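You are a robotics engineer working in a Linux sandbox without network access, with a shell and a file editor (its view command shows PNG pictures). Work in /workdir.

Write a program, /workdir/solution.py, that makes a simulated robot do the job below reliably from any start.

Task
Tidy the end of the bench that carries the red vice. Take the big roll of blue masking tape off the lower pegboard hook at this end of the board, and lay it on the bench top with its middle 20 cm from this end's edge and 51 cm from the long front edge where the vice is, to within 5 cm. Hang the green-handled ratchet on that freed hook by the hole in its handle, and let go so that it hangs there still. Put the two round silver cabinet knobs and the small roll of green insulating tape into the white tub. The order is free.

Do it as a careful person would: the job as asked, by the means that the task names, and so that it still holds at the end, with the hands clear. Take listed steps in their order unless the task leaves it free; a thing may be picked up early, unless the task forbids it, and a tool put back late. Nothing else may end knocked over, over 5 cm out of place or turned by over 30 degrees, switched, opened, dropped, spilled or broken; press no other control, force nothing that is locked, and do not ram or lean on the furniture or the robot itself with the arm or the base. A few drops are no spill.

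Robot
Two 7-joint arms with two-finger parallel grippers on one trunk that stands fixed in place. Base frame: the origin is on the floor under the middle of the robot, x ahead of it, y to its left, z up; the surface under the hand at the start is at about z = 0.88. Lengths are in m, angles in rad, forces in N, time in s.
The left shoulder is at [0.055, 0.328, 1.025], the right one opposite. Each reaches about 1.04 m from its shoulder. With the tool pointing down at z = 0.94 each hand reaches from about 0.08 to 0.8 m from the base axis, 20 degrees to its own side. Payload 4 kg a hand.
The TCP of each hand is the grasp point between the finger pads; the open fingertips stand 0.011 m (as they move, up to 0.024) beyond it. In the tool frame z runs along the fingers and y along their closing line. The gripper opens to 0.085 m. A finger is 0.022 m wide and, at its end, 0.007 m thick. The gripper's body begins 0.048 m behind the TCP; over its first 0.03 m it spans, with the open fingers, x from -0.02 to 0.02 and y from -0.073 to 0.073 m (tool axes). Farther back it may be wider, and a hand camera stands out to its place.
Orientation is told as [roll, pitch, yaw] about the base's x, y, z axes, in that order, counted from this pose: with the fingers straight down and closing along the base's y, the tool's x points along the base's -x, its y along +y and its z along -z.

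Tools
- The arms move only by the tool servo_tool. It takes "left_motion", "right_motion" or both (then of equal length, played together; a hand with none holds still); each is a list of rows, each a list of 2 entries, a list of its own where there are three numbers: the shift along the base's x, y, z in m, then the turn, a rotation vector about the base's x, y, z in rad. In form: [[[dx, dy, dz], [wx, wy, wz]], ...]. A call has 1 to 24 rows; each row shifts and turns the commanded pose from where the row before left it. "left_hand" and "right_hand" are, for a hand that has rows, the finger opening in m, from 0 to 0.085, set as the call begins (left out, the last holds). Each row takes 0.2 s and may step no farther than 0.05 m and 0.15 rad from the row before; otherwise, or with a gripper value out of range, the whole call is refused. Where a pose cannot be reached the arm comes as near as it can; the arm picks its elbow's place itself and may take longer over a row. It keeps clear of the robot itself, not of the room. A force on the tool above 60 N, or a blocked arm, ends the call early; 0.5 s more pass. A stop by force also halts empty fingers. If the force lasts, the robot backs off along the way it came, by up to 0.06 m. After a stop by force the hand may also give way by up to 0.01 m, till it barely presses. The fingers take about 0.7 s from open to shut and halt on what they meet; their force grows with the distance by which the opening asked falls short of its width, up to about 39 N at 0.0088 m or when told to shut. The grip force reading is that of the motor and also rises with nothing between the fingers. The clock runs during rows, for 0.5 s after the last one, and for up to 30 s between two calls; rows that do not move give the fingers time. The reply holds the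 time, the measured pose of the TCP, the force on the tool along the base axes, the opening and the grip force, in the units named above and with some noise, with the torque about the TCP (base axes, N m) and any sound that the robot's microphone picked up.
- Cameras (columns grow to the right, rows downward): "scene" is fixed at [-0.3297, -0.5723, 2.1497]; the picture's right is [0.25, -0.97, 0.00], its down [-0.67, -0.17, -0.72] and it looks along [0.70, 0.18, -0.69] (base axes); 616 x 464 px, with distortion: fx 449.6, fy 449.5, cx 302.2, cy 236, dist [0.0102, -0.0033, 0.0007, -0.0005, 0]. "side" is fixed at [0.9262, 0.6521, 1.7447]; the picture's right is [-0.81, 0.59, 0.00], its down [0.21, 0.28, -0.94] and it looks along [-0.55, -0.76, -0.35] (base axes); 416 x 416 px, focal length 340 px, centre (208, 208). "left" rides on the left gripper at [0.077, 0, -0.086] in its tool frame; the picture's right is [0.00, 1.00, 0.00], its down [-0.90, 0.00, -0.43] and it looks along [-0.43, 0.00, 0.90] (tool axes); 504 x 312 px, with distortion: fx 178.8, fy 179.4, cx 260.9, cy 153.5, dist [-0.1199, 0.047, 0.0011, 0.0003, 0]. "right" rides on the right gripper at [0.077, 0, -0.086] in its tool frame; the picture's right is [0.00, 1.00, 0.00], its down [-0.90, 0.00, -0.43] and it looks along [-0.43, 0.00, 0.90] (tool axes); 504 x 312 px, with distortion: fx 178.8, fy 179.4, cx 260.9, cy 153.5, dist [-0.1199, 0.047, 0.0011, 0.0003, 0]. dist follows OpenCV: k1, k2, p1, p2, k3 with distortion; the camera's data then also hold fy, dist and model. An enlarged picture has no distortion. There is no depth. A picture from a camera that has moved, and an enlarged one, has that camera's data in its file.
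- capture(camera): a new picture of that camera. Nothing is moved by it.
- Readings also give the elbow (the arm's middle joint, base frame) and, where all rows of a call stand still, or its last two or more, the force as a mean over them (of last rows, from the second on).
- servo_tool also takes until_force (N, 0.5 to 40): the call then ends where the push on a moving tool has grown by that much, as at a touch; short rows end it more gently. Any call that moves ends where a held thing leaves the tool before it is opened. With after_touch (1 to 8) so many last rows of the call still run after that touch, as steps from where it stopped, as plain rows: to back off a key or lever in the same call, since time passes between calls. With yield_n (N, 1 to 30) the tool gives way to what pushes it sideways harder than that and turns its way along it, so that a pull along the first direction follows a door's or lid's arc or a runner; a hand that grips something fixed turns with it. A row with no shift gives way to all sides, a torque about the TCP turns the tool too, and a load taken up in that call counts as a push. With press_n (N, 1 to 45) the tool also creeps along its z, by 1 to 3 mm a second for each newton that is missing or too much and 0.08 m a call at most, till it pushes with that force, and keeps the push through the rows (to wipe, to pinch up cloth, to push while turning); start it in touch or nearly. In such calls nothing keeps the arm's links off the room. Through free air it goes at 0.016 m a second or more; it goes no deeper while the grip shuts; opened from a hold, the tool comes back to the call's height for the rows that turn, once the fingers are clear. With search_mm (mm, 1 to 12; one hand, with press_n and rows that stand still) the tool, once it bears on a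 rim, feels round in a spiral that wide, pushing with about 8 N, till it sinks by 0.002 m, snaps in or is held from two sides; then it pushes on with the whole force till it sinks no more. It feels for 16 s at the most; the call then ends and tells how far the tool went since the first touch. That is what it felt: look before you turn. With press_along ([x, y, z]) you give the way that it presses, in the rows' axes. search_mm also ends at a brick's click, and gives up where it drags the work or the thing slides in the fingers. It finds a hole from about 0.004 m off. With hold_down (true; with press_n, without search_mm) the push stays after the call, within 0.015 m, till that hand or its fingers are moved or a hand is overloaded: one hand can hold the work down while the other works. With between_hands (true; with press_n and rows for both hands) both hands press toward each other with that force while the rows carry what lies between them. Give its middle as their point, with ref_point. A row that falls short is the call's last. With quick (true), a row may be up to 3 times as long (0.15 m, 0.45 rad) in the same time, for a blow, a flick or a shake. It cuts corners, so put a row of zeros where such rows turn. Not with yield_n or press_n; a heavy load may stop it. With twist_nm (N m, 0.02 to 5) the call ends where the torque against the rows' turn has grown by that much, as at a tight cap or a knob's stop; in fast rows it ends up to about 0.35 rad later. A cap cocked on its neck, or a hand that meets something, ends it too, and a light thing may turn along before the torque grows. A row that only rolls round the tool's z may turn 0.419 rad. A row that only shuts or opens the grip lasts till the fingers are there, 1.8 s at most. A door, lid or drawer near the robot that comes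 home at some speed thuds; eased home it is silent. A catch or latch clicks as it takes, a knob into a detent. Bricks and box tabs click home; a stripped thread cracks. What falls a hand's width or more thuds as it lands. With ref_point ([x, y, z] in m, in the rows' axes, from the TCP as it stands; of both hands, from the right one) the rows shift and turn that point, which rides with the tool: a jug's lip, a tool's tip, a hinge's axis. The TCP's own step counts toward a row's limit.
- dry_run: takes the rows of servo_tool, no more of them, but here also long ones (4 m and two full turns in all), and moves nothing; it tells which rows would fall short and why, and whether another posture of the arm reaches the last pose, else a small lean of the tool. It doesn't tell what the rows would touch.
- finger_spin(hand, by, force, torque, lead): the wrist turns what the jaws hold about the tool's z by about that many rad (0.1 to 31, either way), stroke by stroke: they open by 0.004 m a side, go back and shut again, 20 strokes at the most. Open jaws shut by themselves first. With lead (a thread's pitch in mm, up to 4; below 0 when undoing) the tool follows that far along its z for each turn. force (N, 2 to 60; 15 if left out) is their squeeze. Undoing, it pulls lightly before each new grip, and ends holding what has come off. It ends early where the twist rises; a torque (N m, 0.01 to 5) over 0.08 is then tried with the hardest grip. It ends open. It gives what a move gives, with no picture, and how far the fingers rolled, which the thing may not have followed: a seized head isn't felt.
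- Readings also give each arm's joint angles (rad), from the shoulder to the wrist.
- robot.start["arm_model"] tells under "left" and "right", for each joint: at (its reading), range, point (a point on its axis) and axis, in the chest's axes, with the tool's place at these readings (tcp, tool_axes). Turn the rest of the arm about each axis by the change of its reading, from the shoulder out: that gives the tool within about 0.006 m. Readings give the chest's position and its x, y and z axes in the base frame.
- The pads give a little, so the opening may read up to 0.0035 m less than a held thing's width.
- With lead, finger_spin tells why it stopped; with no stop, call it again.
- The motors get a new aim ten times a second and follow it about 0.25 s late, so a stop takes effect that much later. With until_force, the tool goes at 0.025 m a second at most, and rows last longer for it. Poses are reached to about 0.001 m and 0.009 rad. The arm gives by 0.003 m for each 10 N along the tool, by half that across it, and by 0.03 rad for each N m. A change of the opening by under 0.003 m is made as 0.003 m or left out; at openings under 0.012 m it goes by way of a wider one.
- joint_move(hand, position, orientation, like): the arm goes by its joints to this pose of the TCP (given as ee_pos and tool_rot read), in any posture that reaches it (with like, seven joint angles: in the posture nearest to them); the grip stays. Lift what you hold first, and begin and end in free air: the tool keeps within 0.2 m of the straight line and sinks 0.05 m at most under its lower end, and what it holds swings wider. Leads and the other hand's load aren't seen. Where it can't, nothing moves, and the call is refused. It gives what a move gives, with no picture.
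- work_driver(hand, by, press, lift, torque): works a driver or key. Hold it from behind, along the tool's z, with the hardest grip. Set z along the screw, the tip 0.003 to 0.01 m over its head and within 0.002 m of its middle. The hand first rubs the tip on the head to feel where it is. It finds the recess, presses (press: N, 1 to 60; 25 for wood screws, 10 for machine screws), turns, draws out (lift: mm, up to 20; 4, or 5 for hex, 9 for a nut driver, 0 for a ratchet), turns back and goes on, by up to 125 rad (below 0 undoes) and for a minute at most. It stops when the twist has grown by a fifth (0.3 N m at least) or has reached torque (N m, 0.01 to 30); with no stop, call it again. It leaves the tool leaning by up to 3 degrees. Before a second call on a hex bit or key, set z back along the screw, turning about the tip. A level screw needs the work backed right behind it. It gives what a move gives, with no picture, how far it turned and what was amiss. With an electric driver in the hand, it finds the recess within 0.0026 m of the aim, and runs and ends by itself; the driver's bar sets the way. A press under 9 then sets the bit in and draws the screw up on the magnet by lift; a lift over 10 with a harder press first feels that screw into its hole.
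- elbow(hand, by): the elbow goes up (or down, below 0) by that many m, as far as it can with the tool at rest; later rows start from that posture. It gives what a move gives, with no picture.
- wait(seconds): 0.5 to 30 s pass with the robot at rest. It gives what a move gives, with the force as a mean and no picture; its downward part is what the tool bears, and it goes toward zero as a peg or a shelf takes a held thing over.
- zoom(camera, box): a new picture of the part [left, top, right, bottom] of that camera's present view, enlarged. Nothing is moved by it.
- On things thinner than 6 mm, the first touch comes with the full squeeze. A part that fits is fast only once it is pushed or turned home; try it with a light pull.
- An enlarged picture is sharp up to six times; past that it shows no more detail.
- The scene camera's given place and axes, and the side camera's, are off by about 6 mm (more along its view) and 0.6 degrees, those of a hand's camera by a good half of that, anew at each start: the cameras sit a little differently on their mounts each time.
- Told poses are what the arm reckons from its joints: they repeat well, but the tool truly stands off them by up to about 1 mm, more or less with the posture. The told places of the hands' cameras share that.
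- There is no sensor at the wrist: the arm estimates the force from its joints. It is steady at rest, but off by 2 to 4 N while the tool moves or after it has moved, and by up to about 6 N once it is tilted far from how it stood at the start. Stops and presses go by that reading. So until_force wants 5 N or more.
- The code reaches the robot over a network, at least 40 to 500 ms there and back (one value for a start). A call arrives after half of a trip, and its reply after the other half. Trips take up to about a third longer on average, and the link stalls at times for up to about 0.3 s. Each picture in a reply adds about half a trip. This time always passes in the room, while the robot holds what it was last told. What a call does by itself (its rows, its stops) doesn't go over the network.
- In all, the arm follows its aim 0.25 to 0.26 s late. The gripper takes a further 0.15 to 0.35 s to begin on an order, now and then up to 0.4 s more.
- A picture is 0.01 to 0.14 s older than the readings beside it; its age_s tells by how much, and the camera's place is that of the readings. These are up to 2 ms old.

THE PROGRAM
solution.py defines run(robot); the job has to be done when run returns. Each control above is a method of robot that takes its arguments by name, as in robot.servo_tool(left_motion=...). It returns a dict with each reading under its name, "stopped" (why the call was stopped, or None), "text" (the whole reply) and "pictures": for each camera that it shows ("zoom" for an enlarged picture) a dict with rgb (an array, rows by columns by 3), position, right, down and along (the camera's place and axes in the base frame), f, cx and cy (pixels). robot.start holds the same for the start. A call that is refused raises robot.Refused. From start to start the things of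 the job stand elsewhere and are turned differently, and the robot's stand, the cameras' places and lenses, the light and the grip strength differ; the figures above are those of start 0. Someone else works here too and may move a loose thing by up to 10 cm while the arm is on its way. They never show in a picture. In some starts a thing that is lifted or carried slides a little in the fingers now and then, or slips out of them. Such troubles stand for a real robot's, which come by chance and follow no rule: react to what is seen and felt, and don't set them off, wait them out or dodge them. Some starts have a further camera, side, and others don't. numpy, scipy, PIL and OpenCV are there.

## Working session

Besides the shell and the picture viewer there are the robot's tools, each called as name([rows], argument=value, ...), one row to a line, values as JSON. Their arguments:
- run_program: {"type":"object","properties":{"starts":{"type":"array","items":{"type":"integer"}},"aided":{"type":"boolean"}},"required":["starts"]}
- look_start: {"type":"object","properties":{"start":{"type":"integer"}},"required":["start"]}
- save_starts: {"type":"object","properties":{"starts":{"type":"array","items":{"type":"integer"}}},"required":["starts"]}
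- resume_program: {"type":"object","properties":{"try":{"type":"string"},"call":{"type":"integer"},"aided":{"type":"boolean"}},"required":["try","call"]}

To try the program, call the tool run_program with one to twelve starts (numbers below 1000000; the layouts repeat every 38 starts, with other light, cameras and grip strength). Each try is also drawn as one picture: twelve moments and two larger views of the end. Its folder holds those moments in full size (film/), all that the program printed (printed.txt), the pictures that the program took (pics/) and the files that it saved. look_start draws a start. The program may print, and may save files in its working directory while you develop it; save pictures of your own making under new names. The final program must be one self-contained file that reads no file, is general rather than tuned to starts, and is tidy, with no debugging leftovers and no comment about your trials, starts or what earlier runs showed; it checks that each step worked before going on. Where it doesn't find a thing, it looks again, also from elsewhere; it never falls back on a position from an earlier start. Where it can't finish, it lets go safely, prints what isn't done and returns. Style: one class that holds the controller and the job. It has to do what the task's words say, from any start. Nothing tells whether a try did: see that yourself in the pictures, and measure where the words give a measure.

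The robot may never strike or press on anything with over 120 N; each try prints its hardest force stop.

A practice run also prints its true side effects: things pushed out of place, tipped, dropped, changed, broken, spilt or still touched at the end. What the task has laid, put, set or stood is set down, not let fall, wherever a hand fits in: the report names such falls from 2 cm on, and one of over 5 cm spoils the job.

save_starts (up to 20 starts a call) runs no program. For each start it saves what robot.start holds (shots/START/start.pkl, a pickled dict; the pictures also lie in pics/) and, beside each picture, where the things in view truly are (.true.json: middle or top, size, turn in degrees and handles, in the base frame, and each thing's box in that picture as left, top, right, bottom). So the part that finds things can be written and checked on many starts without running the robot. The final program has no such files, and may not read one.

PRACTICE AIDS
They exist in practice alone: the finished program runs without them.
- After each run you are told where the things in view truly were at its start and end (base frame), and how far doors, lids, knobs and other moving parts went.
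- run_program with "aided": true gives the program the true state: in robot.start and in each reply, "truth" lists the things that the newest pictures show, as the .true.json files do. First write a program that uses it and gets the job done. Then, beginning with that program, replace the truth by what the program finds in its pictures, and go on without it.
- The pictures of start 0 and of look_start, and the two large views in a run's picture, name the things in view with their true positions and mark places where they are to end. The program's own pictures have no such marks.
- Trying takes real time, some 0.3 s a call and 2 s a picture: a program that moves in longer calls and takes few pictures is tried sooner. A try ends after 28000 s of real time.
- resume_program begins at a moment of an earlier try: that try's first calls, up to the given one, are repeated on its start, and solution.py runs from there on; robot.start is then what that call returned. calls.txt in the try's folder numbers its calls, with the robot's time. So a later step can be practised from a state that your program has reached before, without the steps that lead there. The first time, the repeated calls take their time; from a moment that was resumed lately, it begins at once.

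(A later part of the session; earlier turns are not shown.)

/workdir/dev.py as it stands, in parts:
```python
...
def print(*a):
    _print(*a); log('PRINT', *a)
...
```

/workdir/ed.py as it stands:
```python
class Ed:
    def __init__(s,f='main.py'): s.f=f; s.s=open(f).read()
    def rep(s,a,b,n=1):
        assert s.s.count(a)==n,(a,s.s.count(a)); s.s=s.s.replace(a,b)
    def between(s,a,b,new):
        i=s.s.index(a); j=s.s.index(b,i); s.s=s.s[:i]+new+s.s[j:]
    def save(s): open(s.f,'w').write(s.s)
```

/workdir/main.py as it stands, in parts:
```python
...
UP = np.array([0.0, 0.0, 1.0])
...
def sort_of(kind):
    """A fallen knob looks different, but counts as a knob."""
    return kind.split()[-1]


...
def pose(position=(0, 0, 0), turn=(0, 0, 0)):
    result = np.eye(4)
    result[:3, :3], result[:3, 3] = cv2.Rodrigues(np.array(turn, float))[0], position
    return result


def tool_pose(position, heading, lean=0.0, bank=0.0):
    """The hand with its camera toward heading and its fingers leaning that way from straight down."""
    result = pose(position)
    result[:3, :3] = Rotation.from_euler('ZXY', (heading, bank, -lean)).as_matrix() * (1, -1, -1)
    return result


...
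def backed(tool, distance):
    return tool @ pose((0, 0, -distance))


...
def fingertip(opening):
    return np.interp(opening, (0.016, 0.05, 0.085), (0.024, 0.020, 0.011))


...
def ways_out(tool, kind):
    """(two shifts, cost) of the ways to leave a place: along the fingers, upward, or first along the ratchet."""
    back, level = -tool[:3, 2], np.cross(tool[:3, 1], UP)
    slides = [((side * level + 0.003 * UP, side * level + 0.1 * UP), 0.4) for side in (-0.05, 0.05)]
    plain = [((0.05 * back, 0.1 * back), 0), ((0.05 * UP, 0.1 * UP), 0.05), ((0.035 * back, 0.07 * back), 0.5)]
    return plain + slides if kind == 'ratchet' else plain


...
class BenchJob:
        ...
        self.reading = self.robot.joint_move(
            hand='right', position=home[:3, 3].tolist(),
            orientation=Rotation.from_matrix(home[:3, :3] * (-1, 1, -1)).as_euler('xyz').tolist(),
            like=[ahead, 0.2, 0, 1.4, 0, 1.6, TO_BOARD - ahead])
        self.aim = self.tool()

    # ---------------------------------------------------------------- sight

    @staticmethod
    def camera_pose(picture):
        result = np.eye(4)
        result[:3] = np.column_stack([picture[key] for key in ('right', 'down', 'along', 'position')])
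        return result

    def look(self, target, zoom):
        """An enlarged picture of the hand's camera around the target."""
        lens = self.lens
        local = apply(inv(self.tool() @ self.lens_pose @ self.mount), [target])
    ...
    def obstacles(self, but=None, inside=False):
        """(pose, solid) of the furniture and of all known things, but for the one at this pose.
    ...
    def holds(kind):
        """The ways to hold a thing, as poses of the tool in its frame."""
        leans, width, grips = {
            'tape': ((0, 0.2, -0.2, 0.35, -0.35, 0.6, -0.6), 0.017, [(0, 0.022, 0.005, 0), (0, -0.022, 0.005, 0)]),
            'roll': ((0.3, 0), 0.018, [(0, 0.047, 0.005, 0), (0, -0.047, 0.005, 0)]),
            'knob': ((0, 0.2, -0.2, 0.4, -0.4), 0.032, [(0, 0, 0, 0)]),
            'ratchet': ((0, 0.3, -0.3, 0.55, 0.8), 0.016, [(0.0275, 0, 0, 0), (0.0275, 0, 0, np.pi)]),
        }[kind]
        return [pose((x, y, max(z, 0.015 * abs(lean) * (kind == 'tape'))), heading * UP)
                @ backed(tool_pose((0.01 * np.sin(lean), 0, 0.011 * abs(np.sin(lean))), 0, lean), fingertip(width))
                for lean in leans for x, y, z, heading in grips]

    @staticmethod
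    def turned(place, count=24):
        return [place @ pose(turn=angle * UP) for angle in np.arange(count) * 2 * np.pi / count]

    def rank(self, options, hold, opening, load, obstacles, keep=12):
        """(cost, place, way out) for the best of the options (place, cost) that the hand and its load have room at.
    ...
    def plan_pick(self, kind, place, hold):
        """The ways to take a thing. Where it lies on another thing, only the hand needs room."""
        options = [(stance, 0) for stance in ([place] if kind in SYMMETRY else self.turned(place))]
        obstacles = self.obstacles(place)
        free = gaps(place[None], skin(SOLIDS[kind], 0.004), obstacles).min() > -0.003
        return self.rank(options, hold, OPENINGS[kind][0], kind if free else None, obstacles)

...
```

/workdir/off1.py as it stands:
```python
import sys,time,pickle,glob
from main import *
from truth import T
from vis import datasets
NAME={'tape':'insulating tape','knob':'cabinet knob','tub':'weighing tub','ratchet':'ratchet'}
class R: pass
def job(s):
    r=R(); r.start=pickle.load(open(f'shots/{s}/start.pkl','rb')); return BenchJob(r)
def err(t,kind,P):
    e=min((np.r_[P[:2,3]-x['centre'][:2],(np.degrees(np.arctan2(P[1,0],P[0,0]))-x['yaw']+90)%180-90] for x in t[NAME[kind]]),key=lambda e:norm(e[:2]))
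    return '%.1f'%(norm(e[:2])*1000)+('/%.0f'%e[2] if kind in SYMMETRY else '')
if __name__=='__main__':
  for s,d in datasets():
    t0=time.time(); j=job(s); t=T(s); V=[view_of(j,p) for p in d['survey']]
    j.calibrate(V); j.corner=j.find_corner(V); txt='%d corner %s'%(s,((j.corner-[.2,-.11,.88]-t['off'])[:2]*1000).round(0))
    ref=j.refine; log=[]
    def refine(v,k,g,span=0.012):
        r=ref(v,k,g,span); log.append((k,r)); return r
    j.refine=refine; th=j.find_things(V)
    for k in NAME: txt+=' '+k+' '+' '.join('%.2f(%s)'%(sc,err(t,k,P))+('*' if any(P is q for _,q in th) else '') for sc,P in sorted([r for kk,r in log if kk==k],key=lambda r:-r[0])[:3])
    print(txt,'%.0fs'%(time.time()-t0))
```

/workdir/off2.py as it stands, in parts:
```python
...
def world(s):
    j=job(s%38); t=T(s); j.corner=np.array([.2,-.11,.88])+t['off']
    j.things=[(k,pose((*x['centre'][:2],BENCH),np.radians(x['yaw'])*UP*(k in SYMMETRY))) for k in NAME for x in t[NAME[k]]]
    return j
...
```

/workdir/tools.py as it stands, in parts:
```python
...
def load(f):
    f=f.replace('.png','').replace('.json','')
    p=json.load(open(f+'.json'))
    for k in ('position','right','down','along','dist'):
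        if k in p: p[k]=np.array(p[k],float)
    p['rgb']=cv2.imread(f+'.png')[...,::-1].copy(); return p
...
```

```bash
cd /workdir; python3 - <<'E'
from ed import Ed
e=Ed('main.py')
e.between("        leans, width, grips = {","    @staticmethod\n    def turned",'''        leans, width, grips = {
            'tape': ((0, 0.2, -0.2, 0.35, -0.35, 0.6, -0.6, 0.85, 1.05), 0.017, [(0, 0.022, 0), (0, -0.022, 0)]),
            'roll': ((0.3, 0), 0.018, [(0, 0.047, 0), (0, -0.047, 0)]),
            'knob': ((0, 0.2, -0.2, 0.4, -0.4, 0.75, 1.05), 0.032, [(0, 0, 0)]),
            'ratchet': ((0, 0.3, -0.3, 0.55, 0.8, 1.05), 0.016, [(0.0275, 0, 0), (0.0275, 0, np.pi)]),
        }[kind]
        ring = kind in ('tape', 'roll')
        return [pose((x, y, ring * np.clip(0.015 * abs(lean), 0.005, 0.011)), heading * UP)
                @ backed(tool_pose((0.01 * np.sin(lean), 0, 0.011 * abs(np.sin(lean))), 0, lean), fingertip(width))
                for lean in leans for x, y, heading in grips]

''')
e.rep('''upward, or first along the ratchet."""''','''upward, or level at first."""''')
e.rep("    return plain + slides if kind == 'ratchet' else plain","    return plain + slides if kind == 'ratchet' or sort_of(kind or 'x') == 'knob' and back[2] < 0.8 else plain")
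e.save()
E
time timeout 560 python3 off3.py d
```

```text
tape 4 none 3 tight 0
knob 20 none 4 tight 7
ratchet 7 none 4 tight 2
6 tape [ 0.447 -0.232] yaw 11 cost inf None
7 ratchet [ 0.475 -0.442] yaw 90 cost inf None
10 knob [ 0.423 -0.322] yaw 13 cost inf None
10 knob [ 0.429 -0.327] yaw -4 cost inf None
11 ratchet [ 0.391 -0.318] yaw -9 cost inf None
11 ratchet [ 0.39  -0.406] yaw -15 cost 4.3 10
12 ratchet [ 0.351 -0.372] yaw 135 cost 1.9 3
13 knob [ 0.402 -0.283] yaw -9 cost inf None
13 knob [ 0.424 -0.262] yaw -8 cost 7.0 6
14 knob [ 0.436 -0.386] yaw 10 cost 2.1 6
14 knob [ 0.377 -0.332] yaw -6 cost inf None
14 knob [ 0.382 -0.339] yaw 6 cost 3.9 4
16 ratchet [ 0.374 -0.396] yaw 16 cost inf None
25 knob [ 0.048 -0.054] yaw 7 cost 3.6 6
26 tape [ 0.441 -0.269] yaw 2 cost inf None
26 tape [ 0.424 -0.281] yaw 13 cost inf None
27 knob [ 0.06  -0.056] yaw 0 cost 7.4 6
30 knob [ 0.421 -0.327] yaw -6 cost 3.9 6
30 knob [ 0.4   -0.214] yaw 14 cost 5.2 6
33 ratchet [ 0.272 -0.348] yaw 28 cost inf None
real	0m11.090s
user	0m17.994s
sys	0m1.760s
```

```bash
cd /workdir; cat > off4.py <<'E'
import os
os.environ['OMP_NUM_THREADS']=os.environ['OPENBLAS_NUM_THREADS']='1'
from off2 import *
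def test(a):
    s,kind,p=a; j=world(s); j.things=[t for t in j.things if t[0]=='tub']+[(kind,p)]
    pick=min([pl[0][0] for h in j.holds(kind) for pl in [j.plan_pick(kind,p,h)] if pl],default=np.inf)
    res=[]
    spots={'tape':[[q@pose((r,0,z)) for q in j.turned(p,12)] for r,z in ((0.008,0.012),(0.026,0.019))],
           'knob':[[q@pose((0.004,0,0.025)) for q in j.turned(p,6)]],
           'ratchet':[[p@pose((x,0,z)) for x,z in ((-0.085,0.022),(-0.05,0.022),(-0.02,0.022),(0.083,0.032))]]}[kind]
    for sides in spots:
        opts=[(q,0) for sd in sides for q in j.turned(sd)]
        res.append(min([(pl[0][0],i) for i,h in enumerate(j.holds('knob')) for pl in [j.rank(opts,h,0,None,j.obstacles(p))] if pl],default=(np.inf,None)))
    return '%d %s %s pick %.1f draw %s'%(s,kind,(p[:3,3]-j.corner)[:2].round(3),pick,[(round(float(c),1),i) for c,i in res])
if __name__=='__main__':
    S=[r[:3] for r in pickle.load(open('dead.pkl','rb')) if r[4][0]>1.5]+[(3,'tape',pose((0.691,-0.398,0.88)))]
    with Pool(2) as P:
        for r in P.imap(test,S): print(r)
E
time timeout 560 python3 off4.py
```

```text
3 tape [ 0.424 -0.228] pick 0.7 draw [(0.4, 6), (0.3, 5)]
5 ratchet [ 0.424 -0.442] pick 0.6 draw [(0.0, 0)]
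6 tape [ 0.447 -0.232] pick inf draw [(7.2, 6), (0.7, 6)]
7 ratchet [ 0.475 -0.442] pick inf draw [(0.0, 1)]
8 knob [ 0.034 -0.043] pick 0.3 draw [(0.1, 3)]
9 knob [ 0.401 -0.417] pick 0.4 draw [(0.3, 5)]
10 knob [ 0.423 -0.322] pick inf draw [(inf, None)]
10 knob [ 0.429 -0.327] pick inf draw [(inf, None)]
11 ratchet [ 0.391 -0.318] pick inf draw [(0.0, 0)]
11 ratchet [ 0.39  -0.406] pick 4.3 draw [(0.0, 0)]
12 ratchet [ 0.351 -0.372] pick 1.9 draw [(0.0, 0)]
13 knob [ 0.402 -0.283] pick inf draw [(10.5, 5)]
13 knob [ 0.454 -0.231] pick 0.6 draw [(1.0, 6)]
13 knob [ 0.424 -0.262] pick 7.0 draw [(inf, None)]
14 knob [ 0.436 -0.386] pick 2.1 draw [(2.4, 6)]
14 knob [ 0.377 -0.332] pick inf draw [(0.2, 4)]
14 knob [ 0.382 -0.339] pick 3.9 draw [(0.2, 4)]
16 ratchet [ 0.374 -0.396] pick inf draw [(0.0, 0)]
20 knob [ 0.43  -0.416] pick 0.4 draw [(0.5, 6)]
25 knob [ 0.048 -0.054] pick 3.6 draw [(0.1, 3)]
26 tape [ 0.441 -0.269] pick inf draw [(inf, None), (6.8, 6)]
26 tape [ 0.424 -0.281] pick inf draw [(10.3, 6), (3.9, 5)]
27 knob [ 0.056 -0.066] pick 1.2 draw [(0.1, 3)]
27 knob [ 0.06  -0.056] pick 7.4 draw [(0.1, 3)]
28 knob [ 0.391 -0.399] pick 0.3 draw [(0.2, 5)]
30 knob [ 0.421 -0.327] pick 3.9 draw [(inf, None)]
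30 knob [ 0.389 -0.228] pick 0.3 draw [(0.2, 5)]
30 knob [ 0.408 -0.254] pick 0.6 draw [(1.7, 6)]
30 knob [ 0.4   -0.214] pick 5.2 draw [(0.3, 5)]
33 ratchet [ 0.272 -0.348] pick inf draw [(0.0, 0)]
37 knob [ 0.36  -0.335] pick 0.5 draw [(0.1, 4)]
3 tape [ 0.441 -0.238] pick 10.2 draw [(5.3, 6), (0.6, 6)]
real	1m6.635s
user	1m54.464s
sys	0m12.113s
```

```bash
cd /workdir && wc -l main.py dev.py
```

```text
 1235 main.py
   82 dev.py
 1317 total
```

```bash
cd /workdir && sed -n 1,420p main.py
```

```text
"""Tidies the end of the workbench with the right arm and its hand camera.

Poses are 4 x 4 matrices in the base frame. A thing's own frame lies in its underside. A solid is
(shape, low corner, high corner); its shape is 'box', or the axis 'x' or 'z' of a cylinder.
"""
import itertools
from collections import Counter

import cv2
import numpy as np
from numpy.linalg import inv, norm
from scipy.optimize import least_squares
from scipy.spatial.transform import Rotation

BENCH = 0.88
UP = np.array([0.0, 0.0, 1.0])
SHOULDER = np.array([0.055, -0.328, 1.025])
UPPER_ARM, FOREARM, WRIST = 0.421, 0.314, 0.31
PALM = [('box', (-0.02, -0.068, -0.095), (0.02, 0.068, -0.055)),
        ('box', (-0.054, -0.016, -0.122), (0.098, 0.016, -0.084)),
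        ('box', (0.035, -0.046, -0.165), (0.077, 0.046, -0.137)),
        ('z', (-0.045, -0.045, -0.36), (0.045, 0.045, -0.085))]
TO_BOARD = -np.pi / 2
EYE_HEIGHT = 0.39
TRIES = 9
ROUNDS = 24
COUNTS = {'tub': 1, 'ratchet': 1, 'roll': 1, 'tape': 1, 'knob': 2}

# Where the camera surveys the bench from: x, y, how far aside of that it looks, and the hand's heading.
STATIONS = [(0.46, -0.40, 0, 0, 1.0), (0.46, -0.22, 0, 0, TO_BOARD), (0.30, -0.22, 0, 0, TO_BOARD),
            (0.30, -0.40, 0, 0, TO_BOARD), (0.30, -0.58, 0, -0.06, TO_BOARD),
            (0.44, -0.57, 0.02, -0.07, TO_BOARD), (0.56, -0.55, 0.06, -0.08, TO_BOARD),
            (0.60, -0.40, 0.06, 0, TO_BOARD), (0.61, -0.22, 0.07, 0, TO_BOARD), (0.46, -0.40, 0, 0, TO_BOARD)]
MORE_STATIONS = [(0.54, -0.30, 0.1, -0.06, 0), (0.62, -0.12, 0.15, -0.15, -0.6), (0.44, -0.12, 0, -0.1, -0.8),
                 (0.24, -0.30, 0, 0, -0.8), (0.26, -0.54, 0, -0.16, -1.2), (0.42, -0.54, 0.05, -0.2, -1.2),
                 (0.56, -0.56, 0.2, -0.12, -0.6)]
# The hand's shifts for looking at the roll on its hook and at the prongs: a first set, and one for looking again.
ROLL_LOOKOUTS = (((-0.06, 0.2, 0.01), (-0.02, 0.2, -0.06), (-0.1, 0.2, -0.06)),
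                 ((-0.01, 0.25, -0.02), (-0.07, 0.25, -0.1), (-0.14, 0.24, -0.02)))
PRONG_LOOKOUTS = (((0.05, 0, 0), (-0.05, 0, 0), (0, 0, 0.01)),
                  ((0.03, 0.015, -0.015), (-0.075, 0.01, -0.005), (-0.025, 0.02, 0)))

# Measured from the corner where the bench top's end edge meets its front edge.
ROLL_GOAL = np.array([0.20, -0.51, 0.0])
ROLL_AREA = np.array([0.20, -0.672, 0.71])
PRONG_AREA = np.array([0.202, -0.615, 0.767])
PRONG_SLOPE = np.radians(65.8)
FURNITURE = [
    ('box', (0.080, -0.172, 0.000), (0.200, 0.000, 0.015)),    # vice: foot, body, jaws, screw
    ('box', (0.105, -0.170, 0.000), (0.175, -0.065, 0.080)),
    ('box', (0.085, -0.068, 0.050), (0.195, 0.005, 0.140)),
    ('box', (0.060, 0.000, 0.010), (0.220, 0.140, 0.090)),
    ('box', (0.495, -0.390, 0.000), (0.645, -0.250, 0.055)),   # grinder: foot, switch, rest, post, shield
    ('box', (0.550, -0.250, 0.010), (0.590, -0.232, 0.045)),
    ('box', (0.400, -0.240, 0.089), (0.460, -0.204, 0.106)),
    ('box', (0.422, -0.230, 0.055), (0.438, -0.212, 0.100)),
    ('box', (0.393, -0.275, 0.190), (0.467, -0.242, 0.225)),
    ('x', (0.407, -0.415, 0.030), (0.453, -0.225, 0.220)),     # its near wheel, motor, far wheel
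    ('x', (0.453, -0.382, 0.063), (0.687, -0.258, 0.187)),
    ('x', (0.680, -0.440, 0.005), (0.740, -0.200, 0.245)),
    ('box', (-0.100, -0.800, 0.000), (1.000, -0.700, 1.200)),  # wall and pegboard
]

SOLIDS = {
    'tape': [('z', (-0.031, -0.031, 0), (0.031, 0.031, 0.019))],
    'roll': [('z', (-0.056, -0.056, 0), (0.056, 0.056, 0.025))],
    'knob': [('z', (-0.016, -0.016, 0), (0.016, 0.016, 0.012)),
             ('z', (-0.011, -0.011, 0.012), (0.011, 0.011, 0.025))],
    'fallen knob': [('z', (-0.016, -0.016, 0), (0.016, 0.016, 0.03))],
    'tub': [('box', (-0.069, -0.055, 0), (0.069, 0.055, 0.05))],
    'ratchet': [('box', (-0.1, -0.0145, 0), (0.004, 0.0145, 0.022)),
                ('box', (0.004, -0.007, 0.005), (0.067, 0.007, 0.017)),
                ('z', (0.0665, -0.0165, 0), (0.0995, 0.0165, 0.032))],
}
# The tub as a hand inside it meets it, and the discs (offset, radius) that a thing and the fingers take up there.
TUB_WALLS = [('box', (-0.12, -0.11, -0.1), (-0.062, 0.11, 0.05)), ('box', (0.062, -0.11, -0.1), (0.12, 0.11, 0.05)),
             ('box', (-0.12, -0.11, -0.1), (0.12, -0.052, 0.05)), ('box', (-0.12, 0.052, -0.1), (0.12, 0.11, 0.05))]
TUB_FLOOR = 0.003
TUB_SPOTS = 0.005 * (np.arange(-8, 9)[:, None] + 1j * np.arange(-6, 7)).ravel()
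FOOTPRINTS = {'tape': ((0, 0.031), (0.038, 0.011)), 'knob': ((0, 0.016), (0.0215, 0.011), (-0.0215, 0.011))}
RELEASE_HEIGHTS = (0, 0.006, 0.012)

# How things look: (cue, height, weight, outline, sizes). Cues are colours, 'edge', 'shade' (darker than the
# surroundings) and 'parallax' (unlike from view to view, as what stands on the bench is). Outlines are 'band'
# (inner and outer radius), 'bar' (two ends and half width), 'rim' (outer half sides and thickness), and for
# edges 'circle' (centre and radius), 'sides' (two ends and half width) and 'frame' (half sides).
LOOKS = {
    'tape': [('green', 0.019, 1.0, 'band', (0.020, 0.030)),
             ('green', 0.019, -0.7, 'band', (0.012, 0.0195)),
             ('green', 0.019, -0.3, 'band', (0.032, 0.036))],
    'roll': [('blue', 0.025, 1.0, 'band', (0.041, 0.056)),
             ('blue', 0.025, -0.6, 'band', (0.033, 0.041)),
             ('blue', 0.025, -0.4, 'band', (0.056, 0.064))],
    'knob': [('grey', 0.012, 0.3, 'band', (0, 0.015)),
             ('grey', 0.006, -0.2, 'band', (0.019, 0.024)),
             ('edge', 0.025, 0.45, 'circle', (0, 0.008)),
             ('edge', 0.007, 0.45, 'circle', (0, 0.0158))],
    'fallen knob': [('parallax', 0, 0.6, 'band', (0, 0.017)),
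                    ('parallax', 0, -0.5, 'band', (0.025, 0.031)),
                    ('grey', 0.025, 0.25, 'band', (0, 0.01)),
                    ('shade', 0.012, 0.25, 'band', (0, 0.016)),
                    ('shade', 0.006, -0.15, 'band', (0.019, 0.024)),
                    ('edge', 0.014, 0.4, 'circle', (0, 0.0158))],
    'tub': [('pale', 0.05, 0.7, 'rim', (0.066, 0.055, 0.008)),
            ('pale', 0.05, -0.5, 'rim', (0.076, 0.062, 0.007)),
            ('edge', 0.05, 0.4, 'frame', (0.069, 0.055)),
            ('edge', 0.05, 0.2, 'frame', (0.062, 0.052))],
    'ratchet': [('green', 0.0195, 0.25, 'bar', (-0.098, -0.083, 0.012)),
                ('green', 0.0195, 0.35, 'bar', (-0.0215, 0.0035, 0.0105)),
                ('green', 0.0195, -0.3, 'bar', (-0.0825, -0.0215, 0.02)),
                ('dark', 0.0195, 0.3, 'bar', (-0.0825, -0.0215, 0.013)),
                ('edge', 0.011, 0.3, 'circle', (0.083, 0.0163)),
                ('edge', 0.011, 0.2, 'sides', (0.006, 0.06, 0.007))],
}
RADIUS = {'tape': 0.036, 'roll': 0.064, 'knob': 0.025, 'fallen knob': 0.032, 'tub': 0.096, 'ratchet': 0.105}
SYMMETRY = {'tub': np.pi, 'ratchet': 2 * np.pi}
CLOSE_MATCH = {'tape': 0.45, 'roll': 0.45, 'knob': 0.45, 'fallen knob': 0.25, 'tub': 0.55, 'ratchet': 0.6}
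MATCH = {'tape': 0.5, 'roll': 0.5, 'knob': 0.58, 'fallen knob': 0.66, 'tub': 0.8, 'ratchet': 0.78}

# Half outlines: the prongs' upturned tips from their tops down, and the ratchet's handle from its hole.
PRONG_GAP = 0.0223
PRONG_STROKES = [[(0.0087, -0.017, 0), (0.0087, -0.0008, 0), (0.0112, 0, 0), (0.0136, -0.0008, 0),
                  (0.0136, -0.017, 0)]]
HANDLE_STROKES = [[(0, 0.01, 0.009), (0.0041, 0.01, 0.0086), (0.0077, 0.0097, 0.0076), (0.0107, 0.009, 0.0061),
                   (0.0128, 0.008, 0.0043), (0.014, 0.0065, 0.0024), (0.0145, 0.003, 0), (0.0145, -0.01, 0)]]

# Finger openings: on the way in, the least and most while holding, and on letting go.
OPENINGS = {'tape': (0.030, 0.009, 0.023, 0.026), 'roll': (0.042, 0.012, 0.026, 0.036),
            'knob': (0.041, 0.026, 0.036, 0.037), 'fallen knob': (0.050, 0.020, 0.036, 0.037),
            'ratchet': (0.040, 0.009, 0.021, 0.038)}


def sort_of(kind):
    """A fallen knob looks different, but counts as a knob."""
    return kind.split()[-1]


def unit(vector):
    return np.asarray(vector) / norm(vector, axis=-1, keepdims=True)


def ramp(value, start, end):
    return np.clip((value - start) / (end - start), 0, 1)


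def wrap(angle):
    return (angle + np.pi) % (2 * np.pi) - np.pi


def pose(position=(0, 0, 0), turn=(0, 0, 0)):
    result = np.eye(4)
    result[:3, :3], result[:3, 3] = cv2.Rodrigues(np.array(turn, float))[0], position
    return result


def tool_pose(position, heading, lean=0.0, bank=0.0):
    """The hand with its camera toward heading and its fingers leaning that way from straight down."""
    result = pose(position)
    result[:3, :3] = Rotation.from_euler('ZXY', (heading, bank, -lean)).as_matrix() * (1, -1, -1)
    return result


# The ratchet is hung with the hand leaning over its head, so that the camera sees the hole.
HANGING_HOLD = tool_pose((0.04, 0, 0.0235), np.pi, np.radians(55))
HOLE = pose((-0.0875, 0, 0.011))
AIMS = ((0, 0), (-0.0025, 0), (0.0025, 0), (-0.005, 0), (0.005, 0), (0, 0.0025), (0, -0.0025))
# The hole is too deep to pass the prong's bend: it comes to rest this far down the tip, its axis at this slope.
BEND = 0.0155
HANGING_SLOPE = np.radians(45)


def backed(tool, distance):
    return tool @ pose((0, 0, -distance))


def apply(frame, points):
    return np.asarray(points) @ np.swapaxes(frame[..., :3, :3], -1, -2) + frame[..., None, :3, 3]


def turn_between(start, end):
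    return Rotation.from_matrix(end[:3, :3] @ start[:3, :3].T).as_rotvec()


def bearing(position):
    return np.arctan2(position[1] - SHOULDER[1], position[0] - SHOULDER[0])


def tool_angles(tool):
    """Heading, lean and bank; the heading is counted so that it never passes the wrist's stop."""
    heading, bank, lean = Rotation.from_matrix(tool[:3, :3] * (1, -1, -1)).as_euler('ZXY')
    ahead = bearing(backed(tool, WRIST)[:3, 3])
    return np.array([ahead + wrap(heading - ahead), -lean, bank])


def way(*stops, step=0.045):
    """Poses a servo row apart that lead through the stops."""
    poses = []
    for start, end in zip(stops, stops[1:]):
        a, b = (np.r_[stop[:3, 3], tool_angles(stop)] for stop in (start, end))
        rows = 1 + int(max(norm((b - a)[:3]) / step, abs(b - a)[3:].sum() / 0.14))
        poses += [tool_pose(p[:3], *p[3:]) for p in np.linspace(a, b, rows + 1)[1:]]
    return poses


def skin(solids, spacing):
    """Points all over the solids' surfaces, and their middles."""
    clouds = []
    for shape, low, high in solids:
        half = np.subtract(high, low) / 2
        points = np.array(list(itertools.product(
            *(np.linspace(-1, 1, 2 + int(2 * abs(h) / spacing)) for h in half))))
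        points = points[abs(points).max(1) == 1]
        if shape != 'box':
            across = np.arange(3) != 'xyz'.index(shape)
            square = points[:, across]
            points[:, across] *= (abs(square).max(1) / (norm(square, axis=1) + 1e-9))[:, None]
        clouds.append(low + half * (1 + np.vstack([points, np.zeros(3)])))
    return np.vstack(clouds)


def distance(points, solid):
    """Signed distance of each point from the solid."""
    shape, low, high = solid
    half = np.subtract(high, low, dtype=np.float32) / 2
    x, y, z = (abs(points[..., i] - (low[i] + half[i])) for i in range(3))
    if shape == 'x':
        beyond = x - half[0], np.hypot(y, z) - half[1]
    elif shape == 'z':
        beyond = np.hypot(x, y) - half[0], z - half[2]
    else:
        beyond = x - half[0], y - half[1], z - half[2]
    return np.sqrt(sum(np.maximum(b, 0) ** 2 for b in beyond)) + np.minimum(np.max(beyond, axis=0), 0)


def fingertip(opening):
    return np.interp(opening, (0.016, 0.05, 0.085), (0.024, 0.020, 0.011))


def fingers(opening):
    """The solids of both fingers in the tool's frame."""
    tip, pad = fingertip(opening), opening / 2
    parts = [(0.011, pad, pad + 0.0075, tip - 0.006, tip),
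             (0.011, pad, pad + 0.014, tip - 0.042, tip - 0.006),
             (0.020, pad, pad + 0.031, -0.06, tip - 0.043)]
    return [('box', (-x, side * inner, back), (x, side * outer, front))
            for x, inner, outer, back, front in parts for side in (-1, 1)]


def body(opening, held=None, grain=1.0):
    """Points of the hand and its load, in the tool's frame."""
    load = [apply(inv(held[1]), skin(SOLIDS[held[0]], 0.012 * grain))] if held else []
    return np.vstack([skin(fingers(opening)[:4], 0.012 * grain), skin(fingers(opening)[4:], 0.021 * grain),
                      skin(PALM, 0.032 * grain), *load])


def gaps(tools, points, obstacles):
    """The room between the points, carried to each pose, and each obstacle (pose, solid)."""
    points = points.astype(np.float32)
    return np.array([distance(apply((inv(frame) @ tools).astype(np.float32), points), solid).min(-1)
                     for frame, solid in obstacles]).T


def crowding(room):
    return np.exp(-np.maximum(room, -0.02) / 0.004) + 2 * ramp(room, 0.0015, -0.0015)


def ways_out(tool, kind):
    """(two shifts, cost) of the ways to leave a place: along the fingers, upward, or level at first."""
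    back, level = -tool[:3, 2], np.cross(tool[:3, 1], UP)
    slides = [((side * level + 0.003 * UP, side * level + 0.1 * UP), 0.4) for side in (-0.05, 0.05)]
    plain = [((0.05 * back, 0.1 * back), 0), ((0.05 * UP, 0.1 * UP), 0.05), ((0.035 * back, 0.07 * back), 0.5)]
    return plain + slides if kind == 'ratchet' or sort_of(kind or 'x') == 'knob' and back[2] < 0.8 else plain


def elbow_up(tool):
    """The highest place of the elbow for this pose of the tool, and that of the wrist."""
    wrist = backed(tool, WRIST)[:3, 3]
    span, along = norm(wrist - SHOULDER), unit(wrist - SHOULDER)
    cos = np.clip((UPPER_ARM ** 2 + span ** 2 - FOREARM ** 2) / (2 * UPPER_ARM * span), -1, 1)
    return SHOULDER + UPPER_ARM * (along * cos + unit(UP - along * along[2]) * np.sqrt(1 - cos ** 2)), wrist


def reachable(tool, slack=0.0):
    elbow, wrist = elbow_up(tool)
    return (0.245 - slack < norm(wrist - SHOULDER) < 0.712 + slack
            and unit(wrist - elbow) @ tool[:3, 2] > np.cos(1.93 + 6 * slack)
            and abs(tool_angles(tool)[0] - bearing(wrist)) < 2.5 + 20 * slack)


def project(view, points):
    local = (np.asarray(points) - view['camera'][:3, 3]) @ view['camera'][:3, :3]
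    return view['centre'] + view['f'] * local[..., :2] / np.maximum(local[..., 2:], 1e-3)


def sample(view, image, points, outside=0.0):
    pixels = project(view, points).astype(np.float32)
    return cv2.remap(image, pixels[..., 0], pixels[..., 1], cv2.INTER_LINEAR, borderValue=(outside,) * 4)


def cue(colour, name, cell):
    """How well each cell of a map of log colours shows the cue.

    Edges carry twice their direction; parallax gives a value and its square, for their spread between views."""
    r, g, b = np.moveaxis(colour, -1, 0)
    if name == 'green':
        return ramp(g - (r + b) / 2, 0.13, 0.28) * ramp(g - r, -0.15, 0)
    if name == 'blue':
        return ramp(b - np.maximum(r, g), 0, 0.3)
    if name == 'parallax':
        detail = b - cv2.GaussianBlur(b, (0, 0), 0.008 / cell)
        return detail + 1j * detail ** 2
    if name == 'shade':
        return ramp(cv2.GaussianBlur(g, (0, 0), 0.02 / cell) - g, 0.03, 0.25)
    if name == 'edge':
        slope = (cv2.Sobel(colour, cv2.CV_32F, 1, 0) + 1j * cv2.Sobel(colour, cv2.CV_32F, 0, 1)) / 8
        return (slope ** 2).sum(2) / ((abs(slope) ** 2).sum(2) + 0.6 * cell)
    neutral = ramp(r - b, 0.7, 0.45) * ramp(g - r, 0.1, 0)
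    return neutral * {'grey': ramp(g - r, -0.5, -0.35), 'dark': ramp(g, 4.35, 3.95),
                      'pale': ramp(g, 3.7, 4.3)}[name]


def template(outline, sizes, u, v, cell):
    """The outline's weight at the places u, v of the thing's frame."""
    def inside(depth):
        return ramp(depth, -cell / 2, cell / 2)

    def line(offset):
        return np.exp(-0.5 * (offset / max(0.0008, 0.6 * cell)) ** 2)

    a, b, c = (*sizes, 0)[:3]
    if outline == 'band':
        return inside(np.minimum(np.hypot(u, v) - a, b - np.hypot(u, v)))
    if outline == 'bar':
        return inside(np.minimum(u - a, b - u)) * inside(c - abs(v))
    if outline == 'rim':
        depth = np.minimum(a - abs(u), b - abs(v))
        return inside(np.minimum(depth, c - depth))
    if outline == 'circle':
        return line(np.hypot(u - a, v) - b) * np.exp(2j * np.arctan2(v, u - a))
    if outline == 'sides':
        return -line(abs(v) - c) * inside(np.minimum(u - a, b - u))
    return line(abs(u) - a) * inside(b - abs(v)) - line(abs(v) - b) * inside(a - abs(u))


class BenchJob:
    """The controller and the job. A step that goes wrong raises RuntimeError and is taken up anew."""

    def __init__(self, robot):
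        self.robot = robot
        self.reading = robot.start
        self.aim = self.tool()
        self.opening = self.reading['right_opening']
        self.lens = robot.start['pictures']['right']
        self.lens_pose = inv(self.aim) @ self.camera_pose(self.lens)
        self.mount = np.eye(4)      # the camera's true pose in its told one
        self.cast = np.zeros(3)     # its colour cast
        self.corner = None          # of the bench top
        self.things = []            # (kind, pose) of what lies on the bench
        self.in_tub = []            # (kind, pose in the tub's frame)
        self.held = None            # (kind, the tool's pose in the thing's frame)
        self.failed = []            # poses of the tool at which a pick or a put went wrong
        self.tub_drawn = False
        self.roll_down = False
        self.tip = None             # the frame of the prong's tip that the ratchet goes on
        self.hung = None            # the ratchet's pose on the hook

    # ---------------------------------------------------------------- motion

    def tool(self):
        result = pose(self.reading['right_ee_pos'])
        result[:3, :3] = Rotation.from_euler('xyz', self.reading['right_tool_rot']).as_matrix() * (-1, 1, -1)
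        return result

    def follow(self, poses, opening=None, touch=None):
        """Servos through the poses; tells whether a touch of that many newtons ended the way."""
        options = {} if touch is None else {'until_force': touch}
        if opening is not None:
            self.opening = options['right_hand'] = float(opening)
        for first in range(0, len(poses), 24):
            part = [self.aim] + poses[first:first + 24]
            rows = [[(b - a)[:3, 3].tolist(), turn_between(a, b).tolist()] for a, b in zip(part, part[1:])]
            self.reading = self.robot.servo_tool(right_motion=rows, **options)
            stopped = self.reading['stopped']
            short = norm((self.tool() - part[-1])[:3, 3]) > 0.012 or norm(turn_between(self.tool(), part[-1])) > 0.06
            self.aim = self.tool() if stopped or short else part[-1]
            if self.held and (self.reading['right_opening'] < 0.004 or 'left the tool' in (stopped or '')):
                kind, self.held = self.held[0], None
                raise RuntimeError(f'the {kind} slipped from the fingers')
            if (stopped or short) and touch is None:
                raise RuntimeError(f'the arm was stopped: {stopped}' if stopped else 'the arm fell short')
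            if stopped or short:
                return True
        return False

    def move(self, *stops, step=0.045, opening=None, touch=None):
        return self.follow(way(self.aim, *stops, step=step), opening, touch)

    def set_fingers(self, opening):
        self.follow([self.aim], opening)
        return self.reading['right_opening']

    def travel(self, target, opening=None):
        """Goes to the pose through free air, as low over the bench as its things allow."""
        def lifted(tool, height, slant):
            rise = max(0, height - tool[2, 3])
            steep = slant and tool[2, 2] < -0.8
            return backed(tool, -rise / tool[2, 2]) if steep else pose(rise * UP) @ tool

        def routes():
            for height, slant in itertools.product(np.arange(BENCH + 0.1, BENCH + 0.33, 0.04), (True, False)):
                first, last = lifted(self.aim, height, slant), lifted(target, height, slant)
                yield [first, last, target]
                (x0, y0), (x1, y1) = first[:2, 3], last[:2, 3]
                for x, y in ((x0, y1), (x1, y0), (0.42, y0), (0.42, y1)):
                    middle = tool_pose((x, y, height), *(tool_angles(first) + tool_angles(last)) / 2)
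                    yield [first, middle, last, target]

        points, obstacles = body(self.opening if opening is None else opening, self.held), self.obstacles()
        wanted = min(0.025, 0.9 * gaps(np.array([self.aim, target]), points, obstacles).min())
        best = (np.inf, None)
```

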